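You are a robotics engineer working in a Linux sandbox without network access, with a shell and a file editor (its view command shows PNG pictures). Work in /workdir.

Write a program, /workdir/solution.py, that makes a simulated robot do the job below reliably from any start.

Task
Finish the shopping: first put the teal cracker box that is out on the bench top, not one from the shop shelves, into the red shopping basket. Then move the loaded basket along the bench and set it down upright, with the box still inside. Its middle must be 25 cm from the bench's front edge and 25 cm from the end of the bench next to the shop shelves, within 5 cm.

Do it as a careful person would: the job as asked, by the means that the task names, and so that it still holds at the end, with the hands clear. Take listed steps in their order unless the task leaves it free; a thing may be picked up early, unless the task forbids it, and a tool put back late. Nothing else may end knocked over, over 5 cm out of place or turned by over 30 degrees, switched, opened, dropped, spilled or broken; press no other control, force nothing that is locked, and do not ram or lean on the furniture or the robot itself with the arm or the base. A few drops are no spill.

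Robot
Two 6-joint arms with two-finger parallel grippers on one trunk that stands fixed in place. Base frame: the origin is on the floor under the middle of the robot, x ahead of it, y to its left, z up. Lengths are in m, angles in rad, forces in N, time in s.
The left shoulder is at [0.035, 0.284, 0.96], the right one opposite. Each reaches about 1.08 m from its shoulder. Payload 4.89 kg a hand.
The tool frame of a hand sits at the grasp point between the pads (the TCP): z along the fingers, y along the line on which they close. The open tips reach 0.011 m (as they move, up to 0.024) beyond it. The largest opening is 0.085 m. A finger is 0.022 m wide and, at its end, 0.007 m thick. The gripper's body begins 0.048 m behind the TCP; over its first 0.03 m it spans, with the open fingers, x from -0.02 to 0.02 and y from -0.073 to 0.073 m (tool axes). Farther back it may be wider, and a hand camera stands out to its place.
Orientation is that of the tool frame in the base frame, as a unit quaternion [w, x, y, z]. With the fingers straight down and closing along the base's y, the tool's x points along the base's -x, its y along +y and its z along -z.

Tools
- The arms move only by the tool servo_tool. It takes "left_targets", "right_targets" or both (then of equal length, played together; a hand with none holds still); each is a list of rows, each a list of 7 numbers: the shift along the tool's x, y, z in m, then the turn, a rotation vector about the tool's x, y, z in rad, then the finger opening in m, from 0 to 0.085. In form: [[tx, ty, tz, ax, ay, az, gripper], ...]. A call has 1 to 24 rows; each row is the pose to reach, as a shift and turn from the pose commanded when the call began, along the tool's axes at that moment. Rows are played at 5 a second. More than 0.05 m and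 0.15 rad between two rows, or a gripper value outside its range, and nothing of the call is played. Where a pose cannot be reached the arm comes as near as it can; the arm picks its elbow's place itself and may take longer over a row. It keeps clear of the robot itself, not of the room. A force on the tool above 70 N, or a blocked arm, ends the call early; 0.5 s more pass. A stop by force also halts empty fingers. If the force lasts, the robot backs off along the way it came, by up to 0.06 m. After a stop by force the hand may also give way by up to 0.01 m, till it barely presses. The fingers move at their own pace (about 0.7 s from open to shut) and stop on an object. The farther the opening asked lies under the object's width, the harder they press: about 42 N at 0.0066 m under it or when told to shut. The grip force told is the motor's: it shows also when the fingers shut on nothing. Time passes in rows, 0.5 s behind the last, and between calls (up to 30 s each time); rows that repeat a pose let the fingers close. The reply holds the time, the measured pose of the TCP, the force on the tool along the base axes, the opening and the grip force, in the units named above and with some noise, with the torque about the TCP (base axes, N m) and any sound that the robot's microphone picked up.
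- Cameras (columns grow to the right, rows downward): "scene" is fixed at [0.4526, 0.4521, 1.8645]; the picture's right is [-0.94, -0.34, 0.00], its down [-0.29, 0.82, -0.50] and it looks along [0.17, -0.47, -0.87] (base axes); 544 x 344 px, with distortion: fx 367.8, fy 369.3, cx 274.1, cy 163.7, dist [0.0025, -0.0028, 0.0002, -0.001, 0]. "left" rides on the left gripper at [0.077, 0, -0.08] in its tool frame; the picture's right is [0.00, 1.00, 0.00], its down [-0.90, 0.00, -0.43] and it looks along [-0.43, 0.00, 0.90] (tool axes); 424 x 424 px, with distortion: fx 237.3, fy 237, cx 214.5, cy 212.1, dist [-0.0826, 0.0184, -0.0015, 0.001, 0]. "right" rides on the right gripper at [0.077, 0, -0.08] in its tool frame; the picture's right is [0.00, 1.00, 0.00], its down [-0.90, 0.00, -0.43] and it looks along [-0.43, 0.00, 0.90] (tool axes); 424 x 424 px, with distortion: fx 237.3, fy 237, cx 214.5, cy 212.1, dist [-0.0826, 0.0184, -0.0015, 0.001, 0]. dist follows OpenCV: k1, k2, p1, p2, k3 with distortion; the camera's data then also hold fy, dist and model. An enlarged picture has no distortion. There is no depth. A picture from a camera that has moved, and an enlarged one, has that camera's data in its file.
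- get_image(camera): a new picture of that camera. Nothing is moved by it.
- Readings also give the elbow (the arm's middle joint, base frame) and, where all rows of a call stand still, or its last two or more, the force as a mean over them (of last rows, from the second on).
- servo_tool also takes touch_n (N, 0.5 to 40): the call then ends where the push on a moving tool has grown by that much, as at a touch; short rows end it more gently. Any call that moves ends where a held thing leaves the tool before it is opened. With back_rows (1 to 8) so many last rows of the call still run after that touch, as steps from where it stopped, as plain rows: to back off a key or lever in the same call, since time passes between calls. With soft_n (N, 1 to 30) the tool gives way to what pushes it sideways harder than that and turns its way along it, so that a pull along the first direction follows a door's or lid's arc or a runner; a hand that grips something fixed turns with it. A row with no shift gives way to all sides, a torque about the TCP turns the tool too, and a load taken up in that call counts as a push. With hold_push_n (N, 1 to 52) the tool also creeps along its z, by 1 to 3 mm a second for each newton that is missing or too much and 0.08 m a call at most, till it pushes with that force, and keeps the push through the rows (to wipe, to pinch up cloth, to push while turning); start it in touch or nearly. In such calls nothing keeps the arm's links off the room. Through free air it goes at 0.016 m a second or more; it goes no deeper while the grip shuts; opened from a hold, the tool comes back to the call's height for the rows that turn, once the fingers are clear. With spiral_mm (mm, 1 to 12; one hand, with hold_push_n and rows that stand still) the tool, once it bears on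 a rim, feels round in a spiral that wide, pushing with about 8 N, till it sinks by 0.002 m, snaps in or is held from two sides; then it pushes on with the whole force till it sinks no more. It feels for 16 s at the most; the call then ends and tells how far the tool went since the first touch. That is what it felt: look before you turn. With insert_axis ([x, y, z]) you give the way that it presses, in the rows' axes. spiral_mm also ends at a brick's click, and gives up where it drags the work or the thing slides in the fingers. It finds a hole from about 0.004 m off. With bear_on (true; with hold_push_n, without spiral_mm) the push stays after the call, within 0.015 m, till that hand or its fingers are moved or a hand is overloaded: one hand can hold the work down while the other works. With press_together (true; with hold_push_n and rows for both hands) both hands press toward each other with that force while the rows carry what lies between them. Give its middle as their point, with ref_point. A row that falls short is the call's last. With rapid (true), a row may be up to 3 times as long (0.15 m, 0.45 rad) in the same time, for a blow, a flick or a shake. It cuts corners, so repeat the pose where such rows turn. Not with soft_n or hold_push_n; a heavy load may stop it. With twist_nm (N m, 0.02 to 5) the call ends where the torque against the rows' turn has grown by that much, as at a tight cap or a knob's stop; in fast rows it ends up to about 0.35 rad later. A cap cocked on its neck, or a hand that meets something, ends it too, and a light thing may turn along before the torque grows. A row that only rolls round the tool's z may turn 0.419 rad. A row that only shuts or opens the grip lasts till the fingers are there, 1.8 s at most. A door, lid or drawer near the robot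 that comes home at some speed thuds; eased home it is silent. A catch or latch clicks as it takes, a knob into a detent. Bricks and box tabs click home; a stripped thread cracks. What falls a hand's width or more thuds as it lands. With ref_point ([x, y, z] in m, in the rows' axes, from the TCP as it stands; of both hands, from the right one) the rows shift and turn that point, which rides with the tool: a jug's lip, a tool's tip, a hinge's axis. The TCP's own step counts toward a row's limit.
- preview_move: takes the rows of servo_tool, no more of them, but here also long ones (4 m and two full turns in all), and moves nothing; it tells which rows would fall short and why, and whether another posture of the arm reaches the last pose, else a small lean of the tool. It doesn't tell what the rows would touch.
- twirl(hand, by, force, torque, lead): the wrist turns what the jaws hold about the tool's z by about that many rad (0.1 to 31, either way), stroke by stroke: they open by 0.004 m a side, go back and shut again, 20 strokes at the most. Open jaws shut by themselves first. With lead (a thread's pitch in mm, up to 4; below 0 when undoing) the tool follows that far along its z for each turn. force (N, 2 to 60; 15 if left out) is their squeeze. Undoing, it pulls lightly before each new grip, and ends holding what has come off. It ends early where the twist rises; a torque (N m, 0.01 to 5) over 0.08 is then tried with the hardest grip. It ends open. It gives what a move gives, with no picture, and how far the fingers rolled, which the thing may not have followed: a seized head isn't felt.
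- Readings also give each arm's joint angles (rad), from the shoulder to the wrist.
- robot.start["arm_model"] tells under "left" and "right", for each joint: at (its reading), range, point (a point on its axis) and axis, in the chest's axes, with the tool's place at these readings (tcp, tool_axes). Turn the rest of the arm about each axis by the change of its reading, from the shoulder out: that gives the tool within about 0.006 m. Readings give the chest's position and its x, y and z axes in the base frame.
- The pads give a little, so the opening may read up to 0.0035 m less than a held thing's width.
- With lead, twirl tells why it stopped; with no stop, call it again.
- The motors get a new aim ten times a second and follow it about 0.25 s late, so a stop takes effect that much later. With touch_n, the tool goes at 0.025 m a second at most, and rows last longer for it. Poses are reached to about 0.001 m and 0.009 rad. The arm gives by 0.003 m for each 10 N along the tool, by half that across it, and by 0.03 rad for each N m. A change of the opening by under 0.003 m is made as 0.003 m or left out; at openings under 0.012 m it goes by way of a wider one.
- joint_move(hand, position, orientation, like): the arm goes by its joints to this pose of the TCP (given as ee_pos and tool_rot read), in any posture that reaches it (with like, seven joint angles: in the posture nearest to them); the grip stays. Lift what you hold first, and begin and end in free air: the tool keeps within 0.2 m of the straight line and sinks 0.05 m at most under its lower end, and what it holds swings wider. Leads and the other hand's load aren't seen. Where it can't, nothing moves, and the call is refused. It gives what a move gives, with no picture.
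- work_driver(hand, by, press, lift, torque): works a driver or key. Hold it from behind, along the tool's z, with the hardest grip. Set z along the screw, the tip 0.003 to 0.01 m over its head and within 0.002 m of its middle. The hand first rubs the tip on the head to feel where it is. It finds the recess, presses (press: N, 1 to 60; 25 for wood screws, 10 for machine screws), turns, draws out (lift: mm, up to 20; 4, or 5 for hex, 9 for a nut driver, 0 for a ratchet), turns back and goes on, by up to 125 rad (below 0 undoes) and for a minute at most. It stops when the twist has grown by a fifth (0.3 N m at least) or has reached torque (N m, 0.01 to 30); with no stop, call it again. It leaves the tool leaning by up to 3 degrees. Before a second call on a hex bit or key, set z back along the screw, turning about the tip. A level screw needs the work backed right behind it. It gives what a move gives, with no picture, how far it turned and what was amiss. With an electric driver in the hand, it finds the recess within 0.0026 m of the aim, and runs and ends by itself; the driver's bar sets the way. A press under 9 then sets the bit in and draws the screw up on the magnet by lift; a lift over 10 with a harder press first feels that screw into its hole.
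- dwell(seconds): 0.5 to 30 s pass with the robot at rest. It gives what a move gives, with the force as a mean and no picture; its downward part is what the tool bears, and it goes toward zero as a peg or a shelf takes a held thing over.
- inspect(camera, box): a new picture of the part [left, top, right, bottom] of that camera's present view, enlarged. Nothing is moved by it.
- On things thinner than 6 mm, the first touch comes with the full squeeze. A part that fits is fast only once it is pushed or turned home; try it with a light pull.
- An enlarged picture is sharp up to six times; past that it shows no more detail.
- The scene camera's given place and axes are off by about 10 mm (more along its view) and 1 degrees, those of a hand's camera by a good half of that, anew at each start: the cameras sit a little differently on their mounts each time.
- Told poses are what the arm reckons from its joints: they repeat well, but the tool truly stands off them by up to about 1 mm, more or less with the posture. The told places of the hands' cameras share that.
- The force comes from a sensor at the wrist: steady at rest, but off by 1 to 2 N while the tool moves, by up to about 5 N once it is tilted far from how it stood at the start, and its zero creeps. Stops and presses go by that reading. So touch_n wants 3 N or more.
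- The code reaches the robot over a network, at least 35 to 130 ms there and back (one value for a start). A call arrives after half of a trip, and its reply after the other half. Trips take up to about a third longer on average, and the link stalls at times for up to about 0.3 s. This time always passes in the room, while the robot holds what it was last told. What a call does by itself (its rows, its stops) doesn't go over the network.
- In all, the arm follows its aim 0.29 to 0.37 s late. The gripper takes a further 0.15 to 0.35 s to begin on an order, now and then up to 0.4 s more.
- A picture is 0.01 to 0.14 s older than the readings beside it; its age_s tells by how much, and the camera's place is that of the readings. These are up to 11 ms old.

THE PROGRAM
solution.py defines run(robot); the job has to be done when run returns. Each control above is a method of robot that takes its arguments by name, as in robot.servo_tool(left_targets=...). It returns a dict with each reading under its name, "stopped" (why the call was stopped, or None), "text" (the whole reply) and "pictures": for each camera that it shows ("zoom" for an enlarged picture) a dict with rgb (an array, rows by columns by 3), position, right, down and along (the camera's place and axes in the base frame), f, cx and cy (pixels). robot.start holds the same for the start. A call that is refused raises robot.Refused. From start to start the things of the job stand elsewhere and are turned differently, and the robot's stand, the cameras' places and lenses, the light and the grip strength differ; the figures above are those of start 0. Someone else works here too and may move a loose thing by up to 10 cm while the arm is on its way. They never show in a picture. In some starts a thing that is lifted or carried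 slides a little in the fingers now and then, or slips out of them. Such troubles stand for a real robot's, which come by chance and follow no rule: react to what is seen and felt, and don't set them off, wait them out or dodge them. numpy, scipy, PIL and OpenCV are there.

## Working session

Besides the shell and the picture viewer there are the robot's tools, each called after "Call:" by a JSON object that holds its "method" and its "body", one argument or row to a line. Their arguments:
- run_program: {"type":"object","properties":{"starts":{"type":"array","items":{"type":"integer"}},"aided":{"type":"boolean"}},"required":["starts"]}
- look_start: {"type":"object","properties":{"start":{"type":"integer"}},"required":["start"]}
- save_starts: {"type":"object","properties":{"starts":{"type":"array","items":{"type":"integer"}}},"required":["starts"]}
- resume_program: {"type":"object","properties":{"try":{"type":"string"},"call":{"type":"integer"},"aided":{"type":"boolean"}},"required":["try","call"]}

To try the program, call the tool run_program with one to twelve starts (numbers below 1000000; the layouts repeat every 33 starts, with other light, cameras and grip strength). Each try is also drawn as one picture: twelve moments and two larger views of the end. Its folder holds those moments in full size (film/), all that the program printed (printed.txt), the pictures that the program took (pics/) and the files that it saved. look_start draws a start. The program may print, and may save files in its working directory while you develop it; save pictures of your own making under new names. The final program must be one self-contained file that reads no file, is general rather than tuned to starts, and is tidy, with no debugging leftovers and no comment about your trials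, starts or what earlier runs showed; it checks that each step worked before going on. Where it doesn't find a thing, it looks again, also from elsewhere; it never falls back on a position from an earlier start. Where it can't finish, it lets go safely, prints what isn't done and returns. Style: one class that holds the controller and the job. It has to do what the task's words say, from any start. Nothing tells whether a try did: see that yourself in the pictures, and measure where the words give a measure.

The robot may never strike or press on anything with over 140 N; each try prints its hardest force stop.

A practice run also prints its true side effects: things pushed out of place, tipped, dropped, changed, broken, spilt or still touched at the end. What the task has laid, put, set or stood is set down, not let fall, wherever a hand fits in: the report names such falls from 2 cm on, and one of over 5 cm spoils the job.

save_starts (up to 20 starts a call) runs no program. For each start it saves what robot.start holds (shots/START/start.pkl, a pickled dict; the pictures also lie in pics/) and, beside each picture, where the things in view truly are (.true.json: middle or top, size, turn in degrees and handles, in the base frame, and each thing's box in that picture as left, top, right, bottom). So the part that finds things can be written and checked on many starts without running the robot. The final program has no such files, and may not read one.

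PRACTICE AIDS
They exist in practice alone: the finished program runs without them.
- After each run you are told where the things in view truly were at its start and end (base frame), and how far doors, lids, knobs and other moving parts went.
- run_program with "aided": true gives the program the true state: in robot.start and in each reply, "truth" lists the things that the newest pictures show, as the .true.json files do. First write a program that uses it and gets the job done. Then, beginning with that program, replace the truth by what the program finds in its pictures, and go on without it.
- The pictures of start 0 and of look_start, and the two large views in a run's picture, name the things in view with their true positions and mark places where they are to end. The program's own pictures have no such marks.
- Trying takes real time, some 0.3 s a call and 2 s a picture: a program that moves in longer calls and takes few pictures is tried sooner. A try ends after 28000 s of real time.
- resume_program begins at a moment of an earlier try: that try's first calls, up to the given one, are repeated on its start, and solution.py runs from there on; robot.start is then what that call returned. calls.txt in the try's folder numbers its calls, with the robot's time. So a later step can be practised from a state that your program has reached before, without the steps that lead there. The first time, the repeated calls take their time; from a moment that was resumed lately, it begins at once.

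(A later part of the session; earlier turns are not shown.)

```bash
cd /workdir; ls; cat build.sh; wc -l dev/*.py; cat dev/p0_head.py
```

```text
build.sh
cal.npy
calls.py
clean.py
dev
devlib.py
dl.py
exp
fing.py
hooks
logs.py
mont.py
mounts.pkl
old
pics
runmont.py
runs
shape.py
shape2.py
shots
showsay.sh
slips.py
solution.py
start0
t1.py
t2.py
t3.py
tab.py
tc2.py
tcorner.py
tfit.py
tk.py
tplan.py
tplan2.py
tri.py
tview.py
view
#!/bin/bash
cd /workdir
cat dev/p0_head.py dev/p1_see.py dev/p2_ctrl.py dev/p3_job.py > clean.py
cp clean.py solution.py
if [ "$1" = dev ]; then shift; cat "$@" dev/devtail.py </dev/null >> solution.py; fi
python3 -c "import solution" && wc -l solution.py
   85 dev/aided.py
   65 dev/base.py
    0 dev/dbg.py
   44 dev/devtail.py
   14 dev/e1.py
   22 dev/e2.py
   10 dev/e3.py
  252 dev/p0_head.py
  205 dev/p1_see.py
  330 dev/p2_ctrl.py
  216 dev/p3_job.py
 1243 total
"""Put the teal cracker box into the red basket, then carry the basket to the end of the bench."""
from collections import Counter, namedtuple
from itertools import combinations, product

import cv2
import numpy as np
from scipy.ndimage import gaussian_filter1d, map_coordinates, maximum_filter1d, uniform_filter, uniform_filter1d
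from scipy.optimize import minimize
from scipy.spatial.transform import Rotation

HANDS = ("left", "right")
OTHER = {"left": "right", "right": "left"}
AHEAD, LEFT, UP = np.eye(3)

# The things of the job, in metres. A thing's frame has x along its length and z upward.
BENCH_Z = 0.86
UPRIGHT, ON_EDGE, FLAT = (0.127, 0.055, 0.212), (0.212, 0.055, 0.127), (0.212, 0.127, 0.055)
BOX_GRIP = 16                           # N; much more would crush the box
BOX_SHARE = 0.37                        # of the loaded basket's weight
BASKET_HEIGHT = 0.23
BASKET_FLOOR = 0.004
RIM = np.array([0.215, 0.150])          # half sizes of the rim's outside
RIM_MIDDLE = RIM - 0.0065
RIM_CORNER = 0.045
FOOT = np.array([0.172, 0.107])         # half sizes of the basket's underside
WALL_LEAN = np.radians(8)
HANDLE_TOP = BASKET_HEIGHT + 0.010      # the handles lie folded on the rim
BASKET_LIFT = 0.03                      # things are carried low, so that they have not far to fall
BOX_LIFT = 0.05
RIM_GAP = 0.045                         # the box keeps this far from the rim as it goes up and over
GOAL = np.array([0.25, -0.25, 0])       # from the bench's front corner at the shelves
GOAL_TOLERANCE = 0.025
ROUNDS = 16
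PATIENCE = 4                            # the job is given up when the same setback has come this often

# Blocks that the arms keep out of (least and greatest x, y, z), measured from that corner.
FURNITURE = np.array([
    [(0, -3, -1), (1, 0, 0.04)],                    # the bench and the small things on it
    [(0.43, -3, 0), (1, -0.85, 0.10)],              # the till's keys
    [(0.48, -3, 0), (1, -0.42, 0.20)],              # the scanner and the carton
    [(0.52, -3, 0), (1, -0.72, 0.40)],              # the till's display
    [(0.09, -3, 0), (0.17, -1.195, 0.185)],         # other goods
    [(0.27, 0.135, -1), (3, 3, 2)]])                # the shelves

# The hand.
OPEN = 0.085
RIM_OPEN = 0.058
HOVER = 0.09                            # a hand waits this far back from a grip
CAMERA = np.array([[0, -0.9024, -0.4309, 0.0768], [1, 0, 0, 0], [0, -0.4309, 0.9024, -0.0803], [0, 0, 0, 1]])
NEAREST = 0.01                          # a camera shows nothing nearer
HAND_BALLS = np.array([                 # x, y, z, radius in the tool frame
    [0, 0, -0.26, 0.05], [0, 0, -0.19, 0.046], [0, 0, -0.145, 0.042], [0, 0, -0.11, 0.04],
    [0.05, 0, -0.098, 0.014], [0.082, 0, -0.088, 0.028],
    [0, 0.052, -0.068, 0.022], [0, -0.052, -0.068, 0.022],
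    [0, 0.05, -0.03, 0.016], [0, -0.05, -0.03, 0.016], [0, 0.046, 0, 0.014], [0, -0.046, 0, 0.014]])
FINGER_BALLS = 6

Limb = namedtuple("Limb", "base upper fore offset wrist hand limits")
View = namedtuple("View", "rgb eye matrix free")
Colour = namedtuple("Colour", "hue hue_range chroma doubt")
Shape = namedtuple("Shape", "colour size height parts")
Sighting = namedtuple("Sighting", "shape pose seen match spill")
Loading = namedtuple("Loading", "grip approach crossing down")


class Trouble(Exception):
    """A step did not work."""


# ---------------------------------------------------------------- geometry

def unit(v):
    return v / np.linalg.norm(v, axis=-1, keepdims=True)


def dot(a, b):
    return np.sum(a * b, axis=-1)


def frame(place=(0, 0, 0), turn=(0, 0, 0)):
    """Poses (4 x 4) from places and rotation vectors."""
    place, turn = np.broadcast_arrays(np.asarray(place, float), np.asarray(turn, float))
    pose = np.tile(np.eye(4), place.shape[:-1] + (1, 1))
    pose[..., :3, :3] = Rotation.from_rotvec(turn.reshape(-1, 3).copy()).as_matrix().reshape(turn.shape + (3,))
    pose[..., :3, 3] = place
    return pose


def aimed(place, z, x):
    """Poses with the given z axis and the x axis nearest to the given one."""
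    place, z, x = np.broadcast_arrays(np.asarray(place, float), unit(z), x)
    x = unit(x - z * dot(x, z)[..., None])
    pose = frame(place)
    pose[..., :3, :3] = np.stack([x, np.cross(z, x), z], axis=-1)
    return pose


def level(x, y, z, yaw):
    return frame(np.stack(np.broadcast_arrays(x, y, z), axis=-1), np.multiply.outer(yaw, UP))


def yaw_of(pose):
    return np.arctan2(pose[..., 1, 0], pose[..., 0, 0])


def placed(pose, points):
    return points @ np.swapaxes(pose[..., :3, :3], -1, -2) + pose[..., None, :3, 3]


def raised(pose, height):
    return frame(UP * height) @ pose


def offset_to(start, end):
    """Shift and rotation vector, in the axes of start, that lead to end."""
    step = np.linalg.inv(start) @ end
    return step[..., :3, 3], Rotation.from_matrix(step[..., :3, :3]).as_rotvec()


def apart(a, b):
    return [np.linalg.norm(part) for part in offset_to(a, b)]


def eased(rows):
    """Shares of a way for rows that begin and end gently; the longest is 1.5 times the mean."""
    t = np.arange(1, rows + 1) / rows
    return t * t * (3 - 2 * t)


def grid(*axes):
    return [g.ravel() for g in np.meshgrid(*axes, indexing="ij")]


def ring(half, corner, height, steps=5):
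    """Points round a level rectangle with rounded corners."""
    points = []
    for k, signs in enumerate([(1, 1), (-1, 1), (-1, -1), (1, -1)]):
        for a in (k + np.linspace(0, 1, steps)) * np.pi / 2:
            points.append([*((half - corner) * signs + corner * np.array([np.cos(a), np.sin(a)])), height])
    return np.array(points)


def rim_distance(points):
    """Signed level distance from the middle of the rim, for points in the basket's frame."""
    over = np.abs(points[..., :2]) - (RIM_MIDDLE - RIM_CORNER)
    return np.linalg.norm(np.maximum(over, 0), axis=-1) + np.minimum(over.max(axis=-1), 0) - RIM_CORNER


def wall_distance(points):
    """The same from the basket's leaning wall, at the height of each point."""
    return rim_distance(points) + np.tan(WALL_LEAN) * np.maximum(BASKET_HEIGHT - points[..., 2], 0)


def pinch(top, down, along, lean, room):
    """Grips on an edge at `top`, leaning along it (above 0 the camera is uppermost).

    The edge comes no farther into the hand than `room` behind the grasp point.
    """
    cos, sin = np.cos(lean)[..., None], np.sin(lean)[..., None]
    depth = room * cos - 0.02 * np.abs(sin)
    return aimed(top + depth * down, cos * down + sin * along, cos * along - sin * down)


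def standoff(grip):
    """Where a hand waits before and after a grip: back along its fingers, and above the basket."""
    pose = grip @ frame(-HOVER * UP)
    pose[..., 2, 3] = np.maximum(pose[..., 2, 3], BENCH_Z + HANDLE_TOP + 0.035)
    return pose


def downward(x, y):
    return aimed([x, y, BENCH_Z + 0.47], -UP, -AHEAD)


CUBE = np.array(list(product((-0.5, 0.5), repeat=3)))
GIRTH = np.array(list(product(np.linspace(-0.5, 0.5, 7), (-0.5, 0, 0.5), [-0.3])))       # a level cut through a box
TEAL = Colour(hue=172, hue_range=26, chroma=0.17, doubt=0.25)
RED = Colour(hue=-2, hue_range=18, chroma=0.3, doubt=0.4)
BOXES = [Shape(TEAL, size, BENCH_Z + size[2] / 2, [(1, CUBE * size)]) for size in (UPRIGHT, ON_EDGE, FLAT)]
BASKET = Shape(RED, (*(2 * RIM), BASKET_HEIGHT), BENCH_Z, [
    (1, np.vstack([ring(RIM, RIM_CORNER, BASKET_HEIGHT), ring(RIM, RIM_CORNER, BASKET_HEIGHT - 0.02),
                   ring(FOOT, 0.025, 0.002)])),
    (-2, ring(RIM - 0.001, RIM_CORNER, BASKET_HEIGHT + 0.004)),         # the dark handles lie between these two
    (2, ring(RIM - 0.011, RIM_CORNER - 0.01, BASKET_HEIGHT + 0.004))])
PARKED = {"left": downward(0.42, 0.42), "right": downward(0.42, -0.45)}


# ---------------------------------------------------------------- kinematics

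def limb_from(model, chest):
    """Link lengths and joint limits of an arm with three parallel joints."""
    points, across = np.array(model["point"]) + chest, unit(np.array(model["axis"][1]))

    def length(v):
        return np.linalg.norm(v - across * dot(v, across))

    return Limb(base=points[0], upper=length(points[3] - points[1]), fore=length(points[4] - points[3]),
                offset=dot(points[5] - points[0], across), wrist=abs(dot(points[6] - points[5], model["axis"][5])),
                hand=dot(np.array(model["tcp"]) + chest - points[5], np.array(model["tool_axes"][2])),
                limits=np.array([[-1.4, 1.4], model["range"][1], model["range"][3], [-0.1, 3.4], [-1.15, 1.15],
                                 np.array(model["range"][6]) * 0.985]))


def joints_for(limb, pose):
    """Elbow-up joint angles (heading, shoulder, elbow, pitch, swing, roll) and the reach to spare."""
    x, z = pose[..., :3, 0], pose[..., :3, 2]
    centre = pose[..., :3, 3] - limb.hand * z - limb.base
    radius = np.maximum(np.hypot(centre[..., 0], centre[..., 1]), abs(limb.offset))
    heading = np.arctan2(centre[..., 1], centre[..., 0]) - np.arcsin(limb.offset / radius)
    forward = np.stack([np.cos(heading), np.sin(heading), 0 * heading], axis=-1)
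    across = np.cross(UP, forward)
    tilt = np.arctan2(-dot(z, forward), -z[..., 2])
    link = np.cos(tilt)[..., None] * forward - np.sin(tilt)[..., None] * UP
    wrist = centre - limb.wrist * link
    out, high = dot(wrist, forward), wrist[..., 2]
    span = np.hypot(out, high)
    elbow = np.arccos(np.clip((span**2 - limb.upper**2 - limb.fore**2) / (2 * limb.upper * limb.fore), -1, 1))
    shoulder = np.arctan2(out, high) - np.arctan2(limb.fore * np.sin(elbow), limb.upper + limb.fore * np.cos(elbow))
    joints = np.stack([heading, shoulder, elbow, shoulder + elbow - tilt, np.arcsin(np.clip(dot(z, across), -1, 1)),
                       np.arctan2(-dot(x, np.cross(z, link)), -dot(x, link))], axis=-1)
    allowed = np.all((joints >= limb.limits[:, 0]) & (joints <= limb.limits[:, 1]), axis=-1)
    return joints, np.where(allowed, limb.upper + limb.fore - span, -1.0)


def arm_at(limb, joints):
    """The tool's pose, and balls (middles, radii) that cover the arm from the shoulder to the fingers."""
    heading, shoulder, elbow, pitch, swing, roll = np.moveaxis(joints, -1, 0)[..., None]
    forward = np.cos(heading) * AHEAD + np.sin(heading) * LEFT
    across = np.cross(UP, forward)

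    def leaning(angle):
        return np.sin(angle) * forward + np.cos(angle) * UP

    tilt = shoulder + elbow - pitch
    upper, fore, link = limb.upper * leaning(shoulder), limb.fore * leaning(shoulder + elbow), leaning(tilt + np.pi / 2)
    side, wrist = limb.offset * across, limb.base + upper + fore
    z = np.sin(swing) * across - np.cos(swing) * leaning(tilt)
    pose = aimed(wrist + side + limb.wrist * link + limb.hand * z, z,
                 -np.cos(roll) * link - np.sin(roll) * np.cross(z, link))
    balls = [(limb.base + side + t * upper, 0.07) for t in (0.5, 0.75, 1.0)]
    balls += [(limb.base + upper + t * fore, 0.05) for t in np.linspace(0, 0.85, 7)]
    balls += [(wrist + t * side, 0.05) for t in (-0.12, 0.45)] + [(wrist + side + t * link, 0.05) for t in (-0.02, 0.04)]
    middles = np.concatenate([np.stack([b[0] for b in balls], axis=-2), placed(pose, HAND_BALLS[:, :3])], axis=-2)
    return pose, middles, np.concatenate([[b[1] for b in balls], HAND_BALLS[:, 3]])


def gap_between(first, second):
    """Least gap between two sets of balls."""
    (a, a_radii), (b, b_radii) = first, second
    gaps = np.linalg.norm(a[..., :, None, :] - b[..., None, :, :], axis=-1) - a_radii[:, None] - b_radii
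    return gaps.min(axis=(-1, -2))
```

```bash
cd /workdir; cat dev/p1_see.py
```

```text
# ---------------------------------------------------------------- seeing

def undistorted(picture):
    matrix = np.array([[picture["f"], 0, picture["cx"]], [0, picture["fy"], picture["cy"]], [0, 0, 1]])
    return cv2.undistort(picture["rgb"], matrix, np.array(picture["dist"])), matrix


def pixels(eye, matrix, points):
    """Where points appear in the picture of a camera with the pose `eye`."""
    seen = (points - eye[..., None, :3, 3]) @ eye[..., :3, :3]
    return (seen[..., :2] / np.maximum(seen[..., 2:], NEAREST)) @ matrix[:2, :2] + matrix[:2, 2]


def sampled(image, at):
    return map_coordinates(image, [at[..., 1], at[..., 0]], order=1, mode="nearest")


def camera_mount(pictures, opening):
    """The hand camera's pose in the tool frame, from where the edges of the open fingers appear."""
    images = [undistorted(picture) for picture in pictures]
    matrix = images[0][1]
    light = cv2.GaussianBlur(np.max([rgb.max(axis=2) for rgb, _ in images], axis=0).astype(np.float32), (0, 0), 0.8)
    light = np.log(np.minimum(light, 125) + 15)
    edge, way = [], []
    for side in (1, -1):
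        inner, outer = side * opening / 2, side * (opening / 2 + 0.007)
        chain = np.array([[0.011, outer, 0.002], [0.011, outer, 0.011], [0.011, inner, 0.011],
                          [-0.011, inner, 0.011], [-0.011, inner, -0.02]])
        for a, b, count in zip(chain, chain[1:], (3, 4, 8, 12)):
            edge += [a + (b - a) * t for t in (np.arange(count) + 0.5) / count]
            way += [side * (b - a)] * count
    edge = np.array(edge)
    along = pixels(CAMERA, matrix, edge + 0.01 * np.array(way)) - pixels(CAMERA, matrix, edge)
    outward = unit(along[:, ::-1] * [-1, 1])
    mount = CAMERA
    for span, count, reach in ((0.024, 25, 3.5), (0.003, 13, 1.5), (0.0006, 7, 1.2)):
        mounts = frame(np.stack(grid(*[np.linspace(-span, span, count)] * 3), axis=-1)) @ mount
        at = pixels(mounts, matrix, edge)
        contrast = sampled(light, at + reach * outward) - sampled(light, at - reach * outward)
        mount = mounts[np.argmax(contrast.sum(axis=-1))]
    return mount


def outline(view, points):
    """Mask of the convex outline of points, as far as it lies before the camera."""
    mask = np.zeros(view.free.shape, np.uint8)
    depth = (points - view.eye[:3, 3]) @ view.eye[:3, 2] - NEAREST
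    front = depth > 0
    if not front.any():
        return mask
    if not front.all():
        shares = depth[front, None] / (depth[front, None] - depth[~front])
        cuts = points[front, None] + shares[..., None] * (points[~front] - points[front, None])
        points = np.vstack([points[front], *cuts])
    corners = np.int32(np.rint(16 * pixels(view.eye, view.matrix, points)))
    return cv2.fillConvexPoly(mask, cv2.convexHull(corners), 1, cv2.LINE_8, 4)


def view_from(picture, mount, blockers):
    """A picture without distortion or colour cast. `blockers` are sets of points round what hides the scene."""
    rgb, matrix = undistorted(picture)
    eye = frame(picture["position"])
    eye[:3, :3] = np.column_stack([picture["right"], picture["down"], picture["along"]])
    view = View(rgb.astype(np.float32), eye @ np.linalg.inv(CAMERA) @ mount, matrix, np.ones(rgb.shape[:2], bool))
    for points in blockers:
        view.free[outline(view, points) > 0] = False
    bright, dim = view.rgb.max(axis=2), view.rgb.min(axis=2)
    grey = view.rgb[(dim > 0.72 * bright) & (dim > 70) & (bright < 250)]
    if len(grey) > 1000:
        view.rgb[:] /= np.median(grey / grey.mean(axis=1, keepdims=True), axis=0)
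    return view


def finger_parts(opening):
    """Corners of blocks that cover the fingers and the palm, in the tool frame."""
    pad = opening / 2
    blocks = [((-0.013, 0.013), (pad - 0.002, pad + 0.014), (-0.025, 0.013 + 0.16 * (OPEN - opening))),
              ((-0.022, 0.022), (pad / 2 + 0.012, pad / 2 + 0.055), (-0.06, -0.024 + 0.16 * (OPEN - opening))),
              ((-0.03, 0.02), (0, 0.04), (-0.06, -0.045))]
    return [np.array(list(product(*block))) * [1, side, 1] for block in blocks for side in (1, -1)]


def coloured(view, colour):
    """From 0 to 1, how much each pixel has the colour."""
    rgb = cv2.GaussianBlur(view.rgb, (0, 0), 0.7)
    hue, _, value = cv2.split(cv2.cvtColor(rgb, cv2.COLOR_RGB2HSV))
    chroma = (value - rgb.min(axis=2)) / (value + 20)
    off_hue = np.abs((hue - colour.hue + 180) % 360 - 180)
    return np.clip((colour.hue_range - off_hue) / 6, 0, 1) * np.clip(2 * chroma / colour.chroma - 1.5, 0, 1) * view.free


def fit(views, shape, guesses):
    """The level pose, near one of the guesses, whose outline best covers the shape's colour; and its score."""
    evidence = [np.float32((coloured(view, shape.colour) - shape.colour.doubt) * view.free) for view in views]

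    def moved(pose, change):
        return frame([change[0], change[1], 0]) @ pose @ frame(turn=UP * change[2] * 2 / shape.size[0])

    def loss(change, start, parts):
        pose = moved(start, change)
        return -sum(weight * cv2.sumElems(cv2.copyTo(image, outline(view, placed(pose, points))))[0]
                    for view, image in zip(views, evidence) for weight, points in parts)

    def improved(starts, step, parts):
        options = dict(initial_simplex=step * np.eye(4, 3, -1), xatol=abs(step) / 20, fatol=np.inf, maxfev=120)
        found = [minimize(loss, np.zeros(3), (start, parts), "Nelder-Mead", options=options) for start in starts]
        best = np.argmin([result.fun for result in found])
        return moved(starts[best], found[best].x), -found[best].fun

    rough = improved(guesses, 0.03, shape.parts[:1])[0]
    again = improved([rough], -0.02, shape.parts[:1])[0]
    pose = improved([guesses[0], rough, again], 0.01, shape.parts)[0]
    return improved([pose], -0.005, shape.parts)


def guesses_from(views, shape, bench_end):
    """Poses on the bench that put the shape on the largest patches of its colour."""
    middle = BENCH_Z + shape.size[2] / 2
    spots = []
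    for view in views:
        mask = cv2.morphologyEx(np.uint8(coloured(view, shape.colour) > 0.5), cv2.MORPH_CLOSE, np.ones((7, 7)))
        _, _, stats, centres = cv2.connectedComponentsWithStats(mask)
        for area, centre in zip(stats[1:, cv2.CC_STAT_AREA], centres[1:]):
            ray = view.eye[:3, :3] @ np.linalg.solve(view.matrix, [*centre, 1])
            x, y, _ = view.eye[:3, 3] + ray * (middle - view.eye[2, 3]) / min(ray[2], -0.1)
            if area > 150 and y < bench_end:
                spots.append((area, x, y))
    return [level(x, y, shape.height, yaw) for _, x, y in sorted(spots, reverse=True)[:2]
            for yaw in np.radians([0, 45, 90, 135])]


def agreement(views, shape, pose):
    """Shares of the shape's outline that are in view and that have its colour, and of that colour close outside."""
    whole, seen, inside, around, outside = np.full(5, 1e-6)
    for view in views:
        colour, points = coloured(view, shape.colour), placed(pose, shape.parts[0][1])
        mask = outline(view, points)
        wider = cv2.dilate(mask, np.ones((21, 21))) > cv2.dilate(mask, np.ones((9, 9)))
        whole += cv2.contourArea(cv2.convexHull(np.float32(pixels(view.eye, view.matrix, points))))
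        seen += np.sum(mask * view.free)
        inside += np.sum(mask * colour)
        around += np.sum(wider * view.free)
        outside += np.sum(wider * colour)
    return seen / whole, inside / (seen + 100), outside / (around + 100)


def sight(views, shapes, last=None, bench_end=np.inf):
    """The shape and pose that explain the views best, or None.

    Near ties go to the first shape, and of two equal turns to the one nearer the last pose.
    """
    found = []
    for shape in shapes:
        guesses = [] if last is None else [level(*last[:2, 3], shape.height, yaw_of(last))]
        guesses += guesses_from(views, shape, bench_end)
        if guesses:
            pose, score = fit(views, shape, guesses)
            found.append((score * (1.1 if shape is shapes[0] else 1), shape, pose))
    if not found:
        return None
    score, shape, pose = max(found, key=lambda result: result[0])
    if last is not None and dot(pose[:3, 0], last[:3, 0]) < 0:
        pose = pose @ frame(turn=np.pi * UP)
    return Sighting(shape, pose, *agreement(views, shape, pose)) if score > 100 else None


def certain(sighting, seen):
    """Whether a sighting fits its pictures well, with at least that share of the thing in view."""
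    return sighting is not None and sighting.seen > seen and sighting.match > 0.42 and sighting.spill < 0.08


def in_place(views, shape, pose, slack):
    """Whether close views show the shape's colour at this pose, and its main patch stays within the outline."""
    points = shape.parts[0][1]
    wider = placed(pose, points + slack * np.sign(points) * [1, 1, 0])
    for view in views:
        _, labels = cv2.connectedComponents(np.uint8(coloured(view, shape.colour) > 0.5))
        areas = np.bincount(labels.ravel(), minlength=2)[1:]
        if np.sum(outline(view, wider)[labels == 1 + np.argmax(areas)]) <= 0.95 * areas.max():
            return False
    return agreement(views, shape, pose)[1] > 0.25


def bench_corner(view, beyond):
    """The bench's front corner past y = `beyond`: two sharp edges round a plain patch. Also how clear it is."""
    cell, run = 0.003, 80
    x, y = np.meshgrid(np.arange(0.15, 1.0, cell), np.arange(1.1, beyond - run * cell, -cell), indexing="ij")
    at = np.float32(pixels(view.eye, view.matrix, np.stack([x, y, 0 * x + BENCH_Z], axis=-1)))
    clear = cv2.erode(np.uint8(view.free & (coloured(view, RED) < 0.1)), np.ones((11, 11)))
    clear = cv2.erode(cv2.remap(clear, at, None, cv2.INTER_NEAREST), np.ones((7, 7)))[..., None]
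    red, green, blue = cv2.split(np.log(cv2.remap(view.rgb, at, None, cv2.INTER_LINEAR) + 20))
    tones = np.dstack([green, 3 * (red - blue)])
    edges, inside = [], 0.002
    for axis in (0, 1):
        slopes = np.clip(gaussian_filter1d(gaussian_filter1d(tones, 1.2, axis, order=1), 2, 1 - axis), -0.03, 0.03)
        slopes = uniform_filter1d(slopes * clear, run, 1 - axis, origin=-run // 2)
        edge = np.linalg.norm(slopes, axis=-1) - np.linalg.norm(gaussian_filter1d(slopes, 4, axis), axis=-1)
        edges.append(np.maximum(edge, 0))
        inside += np.roll(maximum_filter1d(edges[-1], 50, axis, origin=-25), -4, axis)
    clarity = np.sqrt(edges[0] * edges[1]) / inside * uniform_filter(np.float32(clear[..., 0]), 50, origin=-25)
    clarity[y < beyond] = 0
    best = np.unravel_index(np.argmax(clarity), clarity.shape)
    return np.array([x[best], y[best]]), clarity[best]
```

```bash
cd /workdir; cat dev/p2_ctrl.py
```

```text
class Shopper:
    """Controller of the two arms, and the job."""

    def __init__(self, robot):
        self.robot = robot
        self.reading = robot.start
        chest = np.array(robot.start["chest position"])
        self.limb = {hand: limb_from(robot.start["arm_model"][hand], chest) for hand in HANDS}
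        self.aim = {hand: self.measured(hand) for hand in HANDS}
        self.opening = dict.fromkeys(HANDS, OPEN)
        self.mount = dict.fromkeys(HANDS, CAMERA)
        self.unloaded = {}              # for each hand that is at a grip, its upward force before it took hold
        self.variety = 0                # after setbacks, views and grips other than the best get their turn
        self.random = np.random.default_rng(0)
        self.corner = None
        self.basket = None
        self.box = None
        self.box_shape = BOXES[0]
        self.grip = None                # the right hand's pose in the box's frame, while it holds the box

    # ------------------------------------------------------------ moving

    def measured(self, hand):
        w, x, y, z = self.reading[hand + "_tool_rot"]
        return frame(self.reading[hand + "_ee_pos"], Rotation.from_quat([x, y, z, w]).as_rotvec())

    def play(self, paths, **options):
        """Run hands through their poses, one to a row, while the other keeps its aim. False if a call was stopped."""
        count = len(next(iter(paths.values())))
        paths = {hand: paths.get(hand, np.array([self.aim[hand]] * count)) for hand in HANDS}
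        for first in range(0, count, 24):
            steps = {hand: offset_to(self.aim[hand], paths[hand][first:first + 24]) for hand in HANDS}
            rows = {hand + "_targets": [[*row, self.opening[hand]] for row in np.hstack(steps[hand]).tolist()]
                    for hand in HANDS}
            self.reading = self.robot.servo_tool(**rows, **options)
            self.aim = {hand: self.aim_after(hand, paths[hand][:first + 24][-1]) for hand in HANDS}
            if self.reading["stopped"]:
                return False
        return True

    def aim_after(self, hand, goal):
        """The commanded pose after a call: its goal, a place on the way there after a touch, or where the hand is."""
        if not self.reading["stopped"]:
            return goal
        if "row's line" not in self.reading["stopped"]:
            return self.measured(hand)
        way, gone = ((pose - self.aim[hand])[:3, 3] for pose in (goal, self.measured(hand)))
        return frame(way * dot(gone, way) / (dot(way, way) + 1e-9)) @ self.aim[hand]

    def sweep(self, paths, step=0.045, **options):
        """Follow finely drawn paths together from where the hands are, starting and ending gently."""
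        paths = {hand: np.concatenate([[self.aim[hand]], path]) for hand, path in paths.items()}
        paces = [np.maximum(np.linalg.norm(shift, axis=-1) / step, np.linalg.norm(turn, axis=-1) / (3 * step))
                 for shift, turn in (offset_to(path[:-1], path[1:]) for path in paths.values())]
        way = np.concatenate([[0], np.cumsum(np.max(paces, axis=0) + 1e-9)])
        at = np.interp(eased(int(1.5 * way[-1]) + 1) * way[-1], way, np.arange(len(way)))
        before = np.minimum(at.astype(int), len(way) - 2)
        share = (at - before)[:, None]
        rows = {}
        for hand, path in paths.items():
            shift, turn = offset_to(path[before], path[before + 1])
            rows[hand] = path[before] @ frame(shift * share, turn * share)
        return self.play(rows, **options)

    def line(self, goals, step=0.03, **options):
        return self.sweep({hand: [goal] for hand, goal in goals.items()}, step, **options)

    def set_fingers(self, hands, opening):
        self.opening.update(dict.fromkeys(hands, opening))
        self.play({hand: np.array([self.aim[hand]] * 3) for hand in hands})

    def upward_forces(self, hands):
        self.reading = self.robot.dwell(seconds=0.6)
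        return {hand: self.reading[hand + "_mean force"][2] for hand in hands}

    def route(self, goals):
        """Paths through free air to the goals, directly or by a detour; None if there are none."""
        now = {hand: joints_for(self.limb[hand], self.aim[hand])[0] for hand in HANDS}
        ends = {hand: joints_for(self.limb[hand], goals.get(hand, self.aim[hand]))[0] for hand in HANDS}
        for way in ("direct", "high", "parked"):
            arms = {}
            for hand in HANDS:
                middle = (now[hand] + ends[hand]) / 2
                if hand in goals and way == "high":
                    middle[1] -= 0.2
                if hand in goals and way == "parked":
                    middle[:5] = joints_for(self.limb[hand], PARKED[hand])[0][:5]
                joints = np.concatenate([np.linspace(now[hand], middle, 30), np.linspace(middle, ends[hand], 30)])
                arms[hand] = arm_at(self.limb[hand], joints)
            gaps = [self.clearance(*arms[hand][1:]).min(axis=-1) for hand in goals]
            gaps += [arms[hand][0][:, 2, 3] - BENCH_Z - UPRIGHT[2] - 0.03 for hand in goals]
            gaps.append(gap_between(arms["left"][1:], arms["right"][1:]) - 0.015)
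            if all(gap.min() > min(0.02, gap[0] - 0.003, gap[-1] - 0.003) for gap in gaps):
                return {hand: arms[hand][0] for hand in goals}
        return None

    def park(self):
        """Bring the empty hands out of the way, the one that is free to go first."""
        for hand in HANDS + HANDS:
            if hand not in self.unloaded and apart(self.aim[hand], PARKED[hand])[0] > 0.01:
                paths = self.route({hand: PARKED[hand]})
                if paths is not None:
                    self.sweep(paths)

    def travel(self, goals):
        """Bring empty hands to the goals; if the arms are in each other's way, they are parked first."""
        for _ in range(3):
            for hand in goals:
                shift, turn = apart(self.aim[hand], self.measured(hand))
                if shift > 0.005 or turn > 0.015:
                    self.aim[hand] = self.measured(hand)
            paths = self.route(goals)
            if paths is None:
                self.park()
            elif not self.sweep(paths):
                raise Trouble("an arm met something on its way")
            elif all(apart(self.measured(hand), goal)[0] < 0.005 for hand, goal in goals.items()):
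                return
        raise Trouble("an arm did not get to its place")

    # ------------------------------------------------------------ holding

    def reach_for(self, grips):
        """Feel the way from the standoffs to the grips."""
        self.unloaded = self.upward_forces(grips)
        self.line(grips, touch_n=7)
        if any(apart(self.aim[hand], grip)[0] > 0.006 for hand, grip in grips.items()):
            raise Trouble("a hand met something on the way to its grip")

    def holds(self, hand):
        return (self.reading[hand + "_grasp_force"] > 5
                and self.reading[hand + "_gripper_width"] > max(self.opening[hand] + 0.001, 0.006))

    def bring(self, paths, step, **options):
        """Move what the hands hold."""
        arrived = self.sweep(paths, step, **options)
        if not all(self.holds(hand) for hand in paths):
            raise Trouble("the load slipped out of the fingers")
        if not arrived:
            raise Trouble("the load met something on its way")

    def set_down(self):
        """Lower the hands that hold something until it stands and they no longer bear its weight."""
        touched = False
        for _ in range(14):
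            forces = self.upward_forces(self.unloaded)
            bearing = [hand for hand in forces if self.holds(hand) and forces[hand] < self.unloaded[hand] - 2]
            if not bearing:
                return
            if touched:
                self.line({hand: raised(self.aim[hand], -0.003) for hand in bearing})
            else:
                touched = not self.line({hand: raised(self.aim[hand], -0.05) for hand in bearing}, 0.006, touch_n=4)

    def let_go(self):
        """Set down whatever is held, open the fingers and draw the hands back."""
        hands = list(self.unloaded)
        if hands:
            self.set_down()
            self.set_fingers(hands, OPEN if len(hands) == 1 else RIM_OPEN)
            self.unloaded, self.grip = {}, None
            self.line({hand: standoff(self.aim[hand]) for hand in hands})
        self.opening = dict.fromkeys(HANDS, OPEN)

    # ------------------------------------------------------------ planning

    def furniture_gaps(self, points):
        """Gaps from points to the furniture; until the bench is found, to all that lies below the basket's height."""
        if self.corner is None:
            return points[..., 2] - BENCH_Z - HANDLE_TOP + np.maximum(0.35 - points[..., 0], 0) * 3
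        places = (points - self.corner)[..., None, :]
        return np.maximum(FURNITURE[:, 0] - places, places - FURNITURE[:, 1]).max(axis=-1).min(axis=-1)

    def clearance(self, middles, radii, basket=None):
        """Gaps from each of an arm's balls to the furniture and the basket."""
        gaps = self.furniture_gaps(middles)
        basket = self.basket if basket is None else basket
        if basket is not None:
            inside = placed(np.linalg.inv(basket), middles)
            above = np.maximum(inside[..., 2] - HANDLE_TOP + 0.006, 0)
            gaps = np.minimum(gaps, np.hypot(wall_distance(inside), above) - 0.006)
        return gaps - radii

    def strain(self, hand, paths, held_basket=None):
        """How near paths (..., poses, 4, 4) come to the arm's limits and to things; inf beyond. Also the arm's balls."""
        joints, spare = joints_for(self.limb[hand], paths)
        _, middles, radii = arm_at(self.limb[hand], joints)
        gaps = self.clearance(middles, radii, held_basket)
        gaps[..., -FINGER_BALLS:] += 0.008 if held_basket is None else np.inf
        gap = gaps.min(axis=-1)
        cost = (15 * np.maximum(0.06 - spare, 0) + 15 * np.maximum(0.025 - gap, 0)
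                + np.maximum(np.abs(joints[..., 4]) - 0.7, 0) + np.maximum(np.abs(joints[..., 5]) - 2.7, 0))
        cost = np.where((spare > 0.008) & (gap > 0.004), cost, np.inf).max(axis=-1)
        wraps = np.any(np.abs(np.diff(joints[..., 5], axis=-1)) > np.pi, axis=-1)
        return np.where(wraps, np.inf, cost + self.variety * self.random.random(cost.shape)), (middles, radii)

    def balls(self, hand, poses):
        """The balls of an arm at all these poses, as one set."""
        _, middles, radii = arm_at(self.limb[hand], joints_for(self.limb[hand], np.reshape(poses, (-1, 4, 4)))[0])
        return middles.reshape(-1, 3), np.tile(radii, len(middles))

    def view_pose(self, hand, target, distance, avoid, elsewhere=False):
        """A pose from which the hand's camera looks down on target, clear of the other hand's poses `avoid`."""
        tilt, side, roll = grid(np.radians([8, 20, 32, 44]), np.radians(np.arange(0, 360, 30)),
                                np.radians(np.arange(0, 360, 30)))
        ray = np.stack([np.sin(tilt) * np.cos(side), np.sin(tilt) * np.sin(side), -np.cos(tilt)], axis=-1)
        eyes = aimed(target - distance * ray, ray, np.stack([np.cos(roll), np.sin(roll), 0 * roll], axis=-1))
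        poses = eyes @ frame(turn=-0.24 * AHEAD) @ np.linalg.inv(CAMERA)
        cost, (middles, radii) = self.strain(hand, poses[:, None])
        gap = gap_between((middles[:, 0], radii), self.balls(OTHER[hand], avoid))
        moves = joints_for(self.limb[hand], poses)[0] - joints_for(self.limb[hand], self.aim[hand])[0]
        cost = cost + 1.5 * tilt**2 + 0.08 * np.abs(moves).sum(axis=-1) + 5 * np.maximum(0.12 - gap, 0)
        cost[(gap < 0.04) | (poses[:, 2, 3] < BENCH_Z + HANDLE_TOP + 0.06)] = np.inf
        if elsewhere:
            cost[np.linalg.norm(eyes[:, :3, 3] - (self.aim[hand] @ CAMERA)[:3, 3], axis=-1) < 0.14] = np.inf
        return poses[np.argmin(cost)] if np.isfinite(cost.min()) else None

    def beside_basket(self, poses, gap):
        """Poses of the box, pushed away from the basket's middle until they keep that gap to its rim."""
        away = unit((poses - self.basket)[..., :3, 3] * [1, 1, 0])
        for _ in range(4):
            sides = placed(np.linalg.inv(self.basket) @ poses, GIRTH * self.box_shape.size)
            poses = frame(away * np.maximum(gap - rim_distance(sides).min(axis=-1, keepdims=True), 0)) @ poses
        return poses

    def plan_approaches(self, turns):
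        """Ways of the box, low over the bench, to several places beside the basket for each turn; and their costs."""
        start = raised(self.box, BOX_LIFT)
        bearings, bends = grid(np.radians(np.arange(-150, -59, 15)), [1, 2.5])
        x, y = self.basket[:2, 3:] + 0.2 * np.array([np.cos(bearings), np.sin(bearings)])
        ends = self.beside_basket(level(x, y, start[2, 3], yaw_of(start) + turns[:, None]), RIM_GAP)
        shifts, shares = (ends - start)[..., 3:], np.linspace(0, 1, 9)
        late = shares**bends[:, None]           # a bent way goes along the bench first, and inward and round later
        ways = self.beside_basket(level(start[0, 3] + shifts[..., 0, :] * late, start[1, 3] + shifts[..., 1, :] * shares,
                                        start[2, 3], yaw_of(start) + turns[:, None, None] * late), 0.025)
        gaps = self.furniture_gaps(placed(ways, GIRTH * self.box_shape.size)).min(axis=-1)
        from_edge = ways[..., 0, 3] - self.corner[0]
        length = np.linalg.norm(np.diff(ways[..., :3, 3], axis=-2), axis=-1).sum(axis=-1)
        risk = 100 * np.maximum(0.025 - gaps.min(axis=-1), 0) + 6 * np.maximum(0.17 - from_edge, 0)[..., 4::4].sum(axis=-1)
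        return ways, risk + 0.5 * length + 0.06 * np.abs(turns[:, None])

    def plan_drops(self, grip, yaws):
        """For each yaw of the held box: its pose above the basket, its pose on the basket's floor, and the cost."""
        size = self.box_shape.size
        yaws = yaws - yaw_of(self.basket)
        extent = np.stack([np.abs(np.cos(yaws)), np.abs(np.sin(yaws))], axis=-1)
        extent = (extent * size[0] + extent[:, ::-1] * size[1]) / 2
        shares = np.stack(grid(*[[0, -0.5, 0.5, -1, 1]] * 2), axis=-1)
        spots, cost = [], 0
        for room, height, weight in ((RIM - 0.055, HANDLE_TOP + 0.035, 2), (FOOT - 0.03, BASKET_FLOOR, 8)):
            xy = (room - extent)[:, None] * shares
            poses = self.basket @ level(xy[..., 0], xy[..., 1], height + size[2] / 2, yaws[:, None])
            costs = self.strain("right", (poses @ grip)[:, :, None])[0] + weight * np.linalg.norm(xy, axis=-1)
            spots.append(poses[np.arange(len(yaws)), np.argmin(costs, axis=1)])
            cost = cost + np.where(np.all(extent < room, axis=-1), costs.min(axis=1), np.inf)
        return *spots, cost

    def plan_loading(self):
        """A grip across the box's top, leaning as the reach asks, and the box's way into the basket; or None."""
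        turns = np.radians(np.arange(-150, 151, 15))
        approaches, approach_costs = self.plan_approaches(turns)
        tops = raised(approaches[:, :, -1], HANDLE_TOP + RIM_GAP - BOX_LIFT)
        best = (np.inf, None)
        for lean, side in product(np.radians([0, 15, 25, 35, 45, -15]), (1, -1)):
            grip = pinch(UP * self.box_shape.size[2] / 2, -UP, side * AHEAD, lean, 0.028)
            cost = self.strain("right", np.linspace(standoff(self.box @ grip), self.box @ grip, 5))[0] + 1.2 * lean**2
            if cost >= best[0]:
                continue
            overs, downs, drop_costs = self.plan_drops(grip, yaw_of(self.box) + turns)
            crossings = np.linspace(tops, overs[:, None], 3, axis=2)
            ways = np.concatenate([np.broadcast_to(self.box, tops.shape)[:, :, None], approaches, crossings], axis=2)
            costs = (cost + approach_costs + drop_costs[:, None] + self.strain("right", ways @ grip)[0]
                     + np.linalg.norm((overs[:, None] - tops)[..., :3, 3], axis=-1))
            turn, place = np.unravel_index(np.argmin(costs), costs.shape)
            if costs[turn, place] < best[0]:
                best = (costs[turn, place], Loading(grip, approaches[turn, place], crossings[turn, place], downs[turn]))
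        return best[1]

    def carry_path(self, goal, turn, shares):
        """Poses of the basket from where it stands to the goal; it turns only once it is out in the open."""
        start = self.basket[:3, 3]
        return level(start[0] + (goal[0] - start[0]) * np.minimum(2 * shares, 1),
                     start[1] + (goal[1] - start[1]) * shares, BENCH_Z,
                     yaw_of(self.basket) + turn * np.clip(1.5 * shares - 0.5, 0, 1))

    def plan_carry(self, goal):
        """Two grips on the rim (in the basket's frame) with the load's middle between them, and the basket's turn."""
        box = np.linalg.inv(self.basket) @ self.box
        balance = BOX_SHARE * box[:2, 3] * self.in_basket(self.box)
        angles = np.radians(np.arange(0, 360, 5))
        rays = np.stack([np.cos(angles), np.sin(angles)], axis=-1) + 1e-9
        runs = (RIM_MIDDLE - np.sign(rays) * balance) / np.abs(rays)
        spots = balance + rays * runs.min(axis=-1, keepdims=True)
        outward = np.eye(3)[np.argmin(runs, axis=-1)] * np.sign(np.pad(rays, ((0, 0), (0, 1))))
        along = np.cross(UP, outward)
        spots = np.column_stack([spots, np.full(len(spots), BASKET_HEIGHT)])
        from_corner = np.abs(along[:, :2]) @ RIM_MIDDLE - np.abs(dot(spots, along))
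        from_box = np.maximum(np.abs(placed(np.linalg.inv(box), spots)) - np.divide(self.box_shape.size, 2), 0)
        usable = (from_corner > RIM_CORNER + 0.008) & (np.linalg.norm(from_box, axis=-1) > 0.05)
        sides, leans = grid([1, -1], np.radians([0, 15, 25, 35, 42, -15, -25, -35]))
        down = -np.cos(WALL_LEAN) * UP - np.sin(WALL_LEAN) * outward
        grips = pinch(spots[:, None], down[:, None], along[:, None] * sides[:, None], leans, 0.031)
        opposite = (np.arange(len(angles)) + len(angles) // 2) % len(angles)
        index = np.cumsum(usable) - 1
        backs = frame(np.outer([-HOVER, 0, 0, 0, 0, 0, -HOVER], UP))
        best = (np.inf, None, None)
        for turn in np.radians([0, 15, -15, 30, -30, 45, -45, 65, -65, 90, -90]):
            if 0.7 * abs(turn) > best[0]:
                break
            baskets = self.carry_path(goal, turn, np.array([0, 0, 0.25, 0.5, 0.75, 1, 1]))
            baskets[1:-1, 2, 3] += BASKET_LIFT
            costs, arms = {}, {}
            for hand in HANDS:
                cost, arms[hand] = self.strain(hand, baskets @ grips[usable][:, :, None] @ backs, baskets)
                costs[hand] = np.full(grips.shape[:2], np.inf)
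                costs[hand][usable] = cost + np.where(leans < 0, 1.3, 0.8) * leans**2
            pairs = costs["right"][:, :, None] + costs["left"][opposite][:, None, :] + 0.7 * abs(turn)
            for spot, right, left in zip(*np.unravel_index(np.argsort(pairs, axis=None)[:300], pairs.shape)):
                if pairs[spot, right, left] >= best[0]:
                    break
                gap = gap_between((arms["right"][0][index[spot], right], arms["right"][1]),
                                  (arms["left"][0][index[opposite[spot]], left], arms["left"][1])).min()
                cost = pairs[spot, right, left] + 10 * max(0.08 - gap, 0)
                if gap > 0.03 and cost < best[0]:
                    best = (cost, {"right": grips[spot, right], "left": grips[opposite[spot], left]}, turn)
        if best[1] is None:
            raise Trouble("the hands cannot carry the basket from where it stands")
        return best[1:]
```

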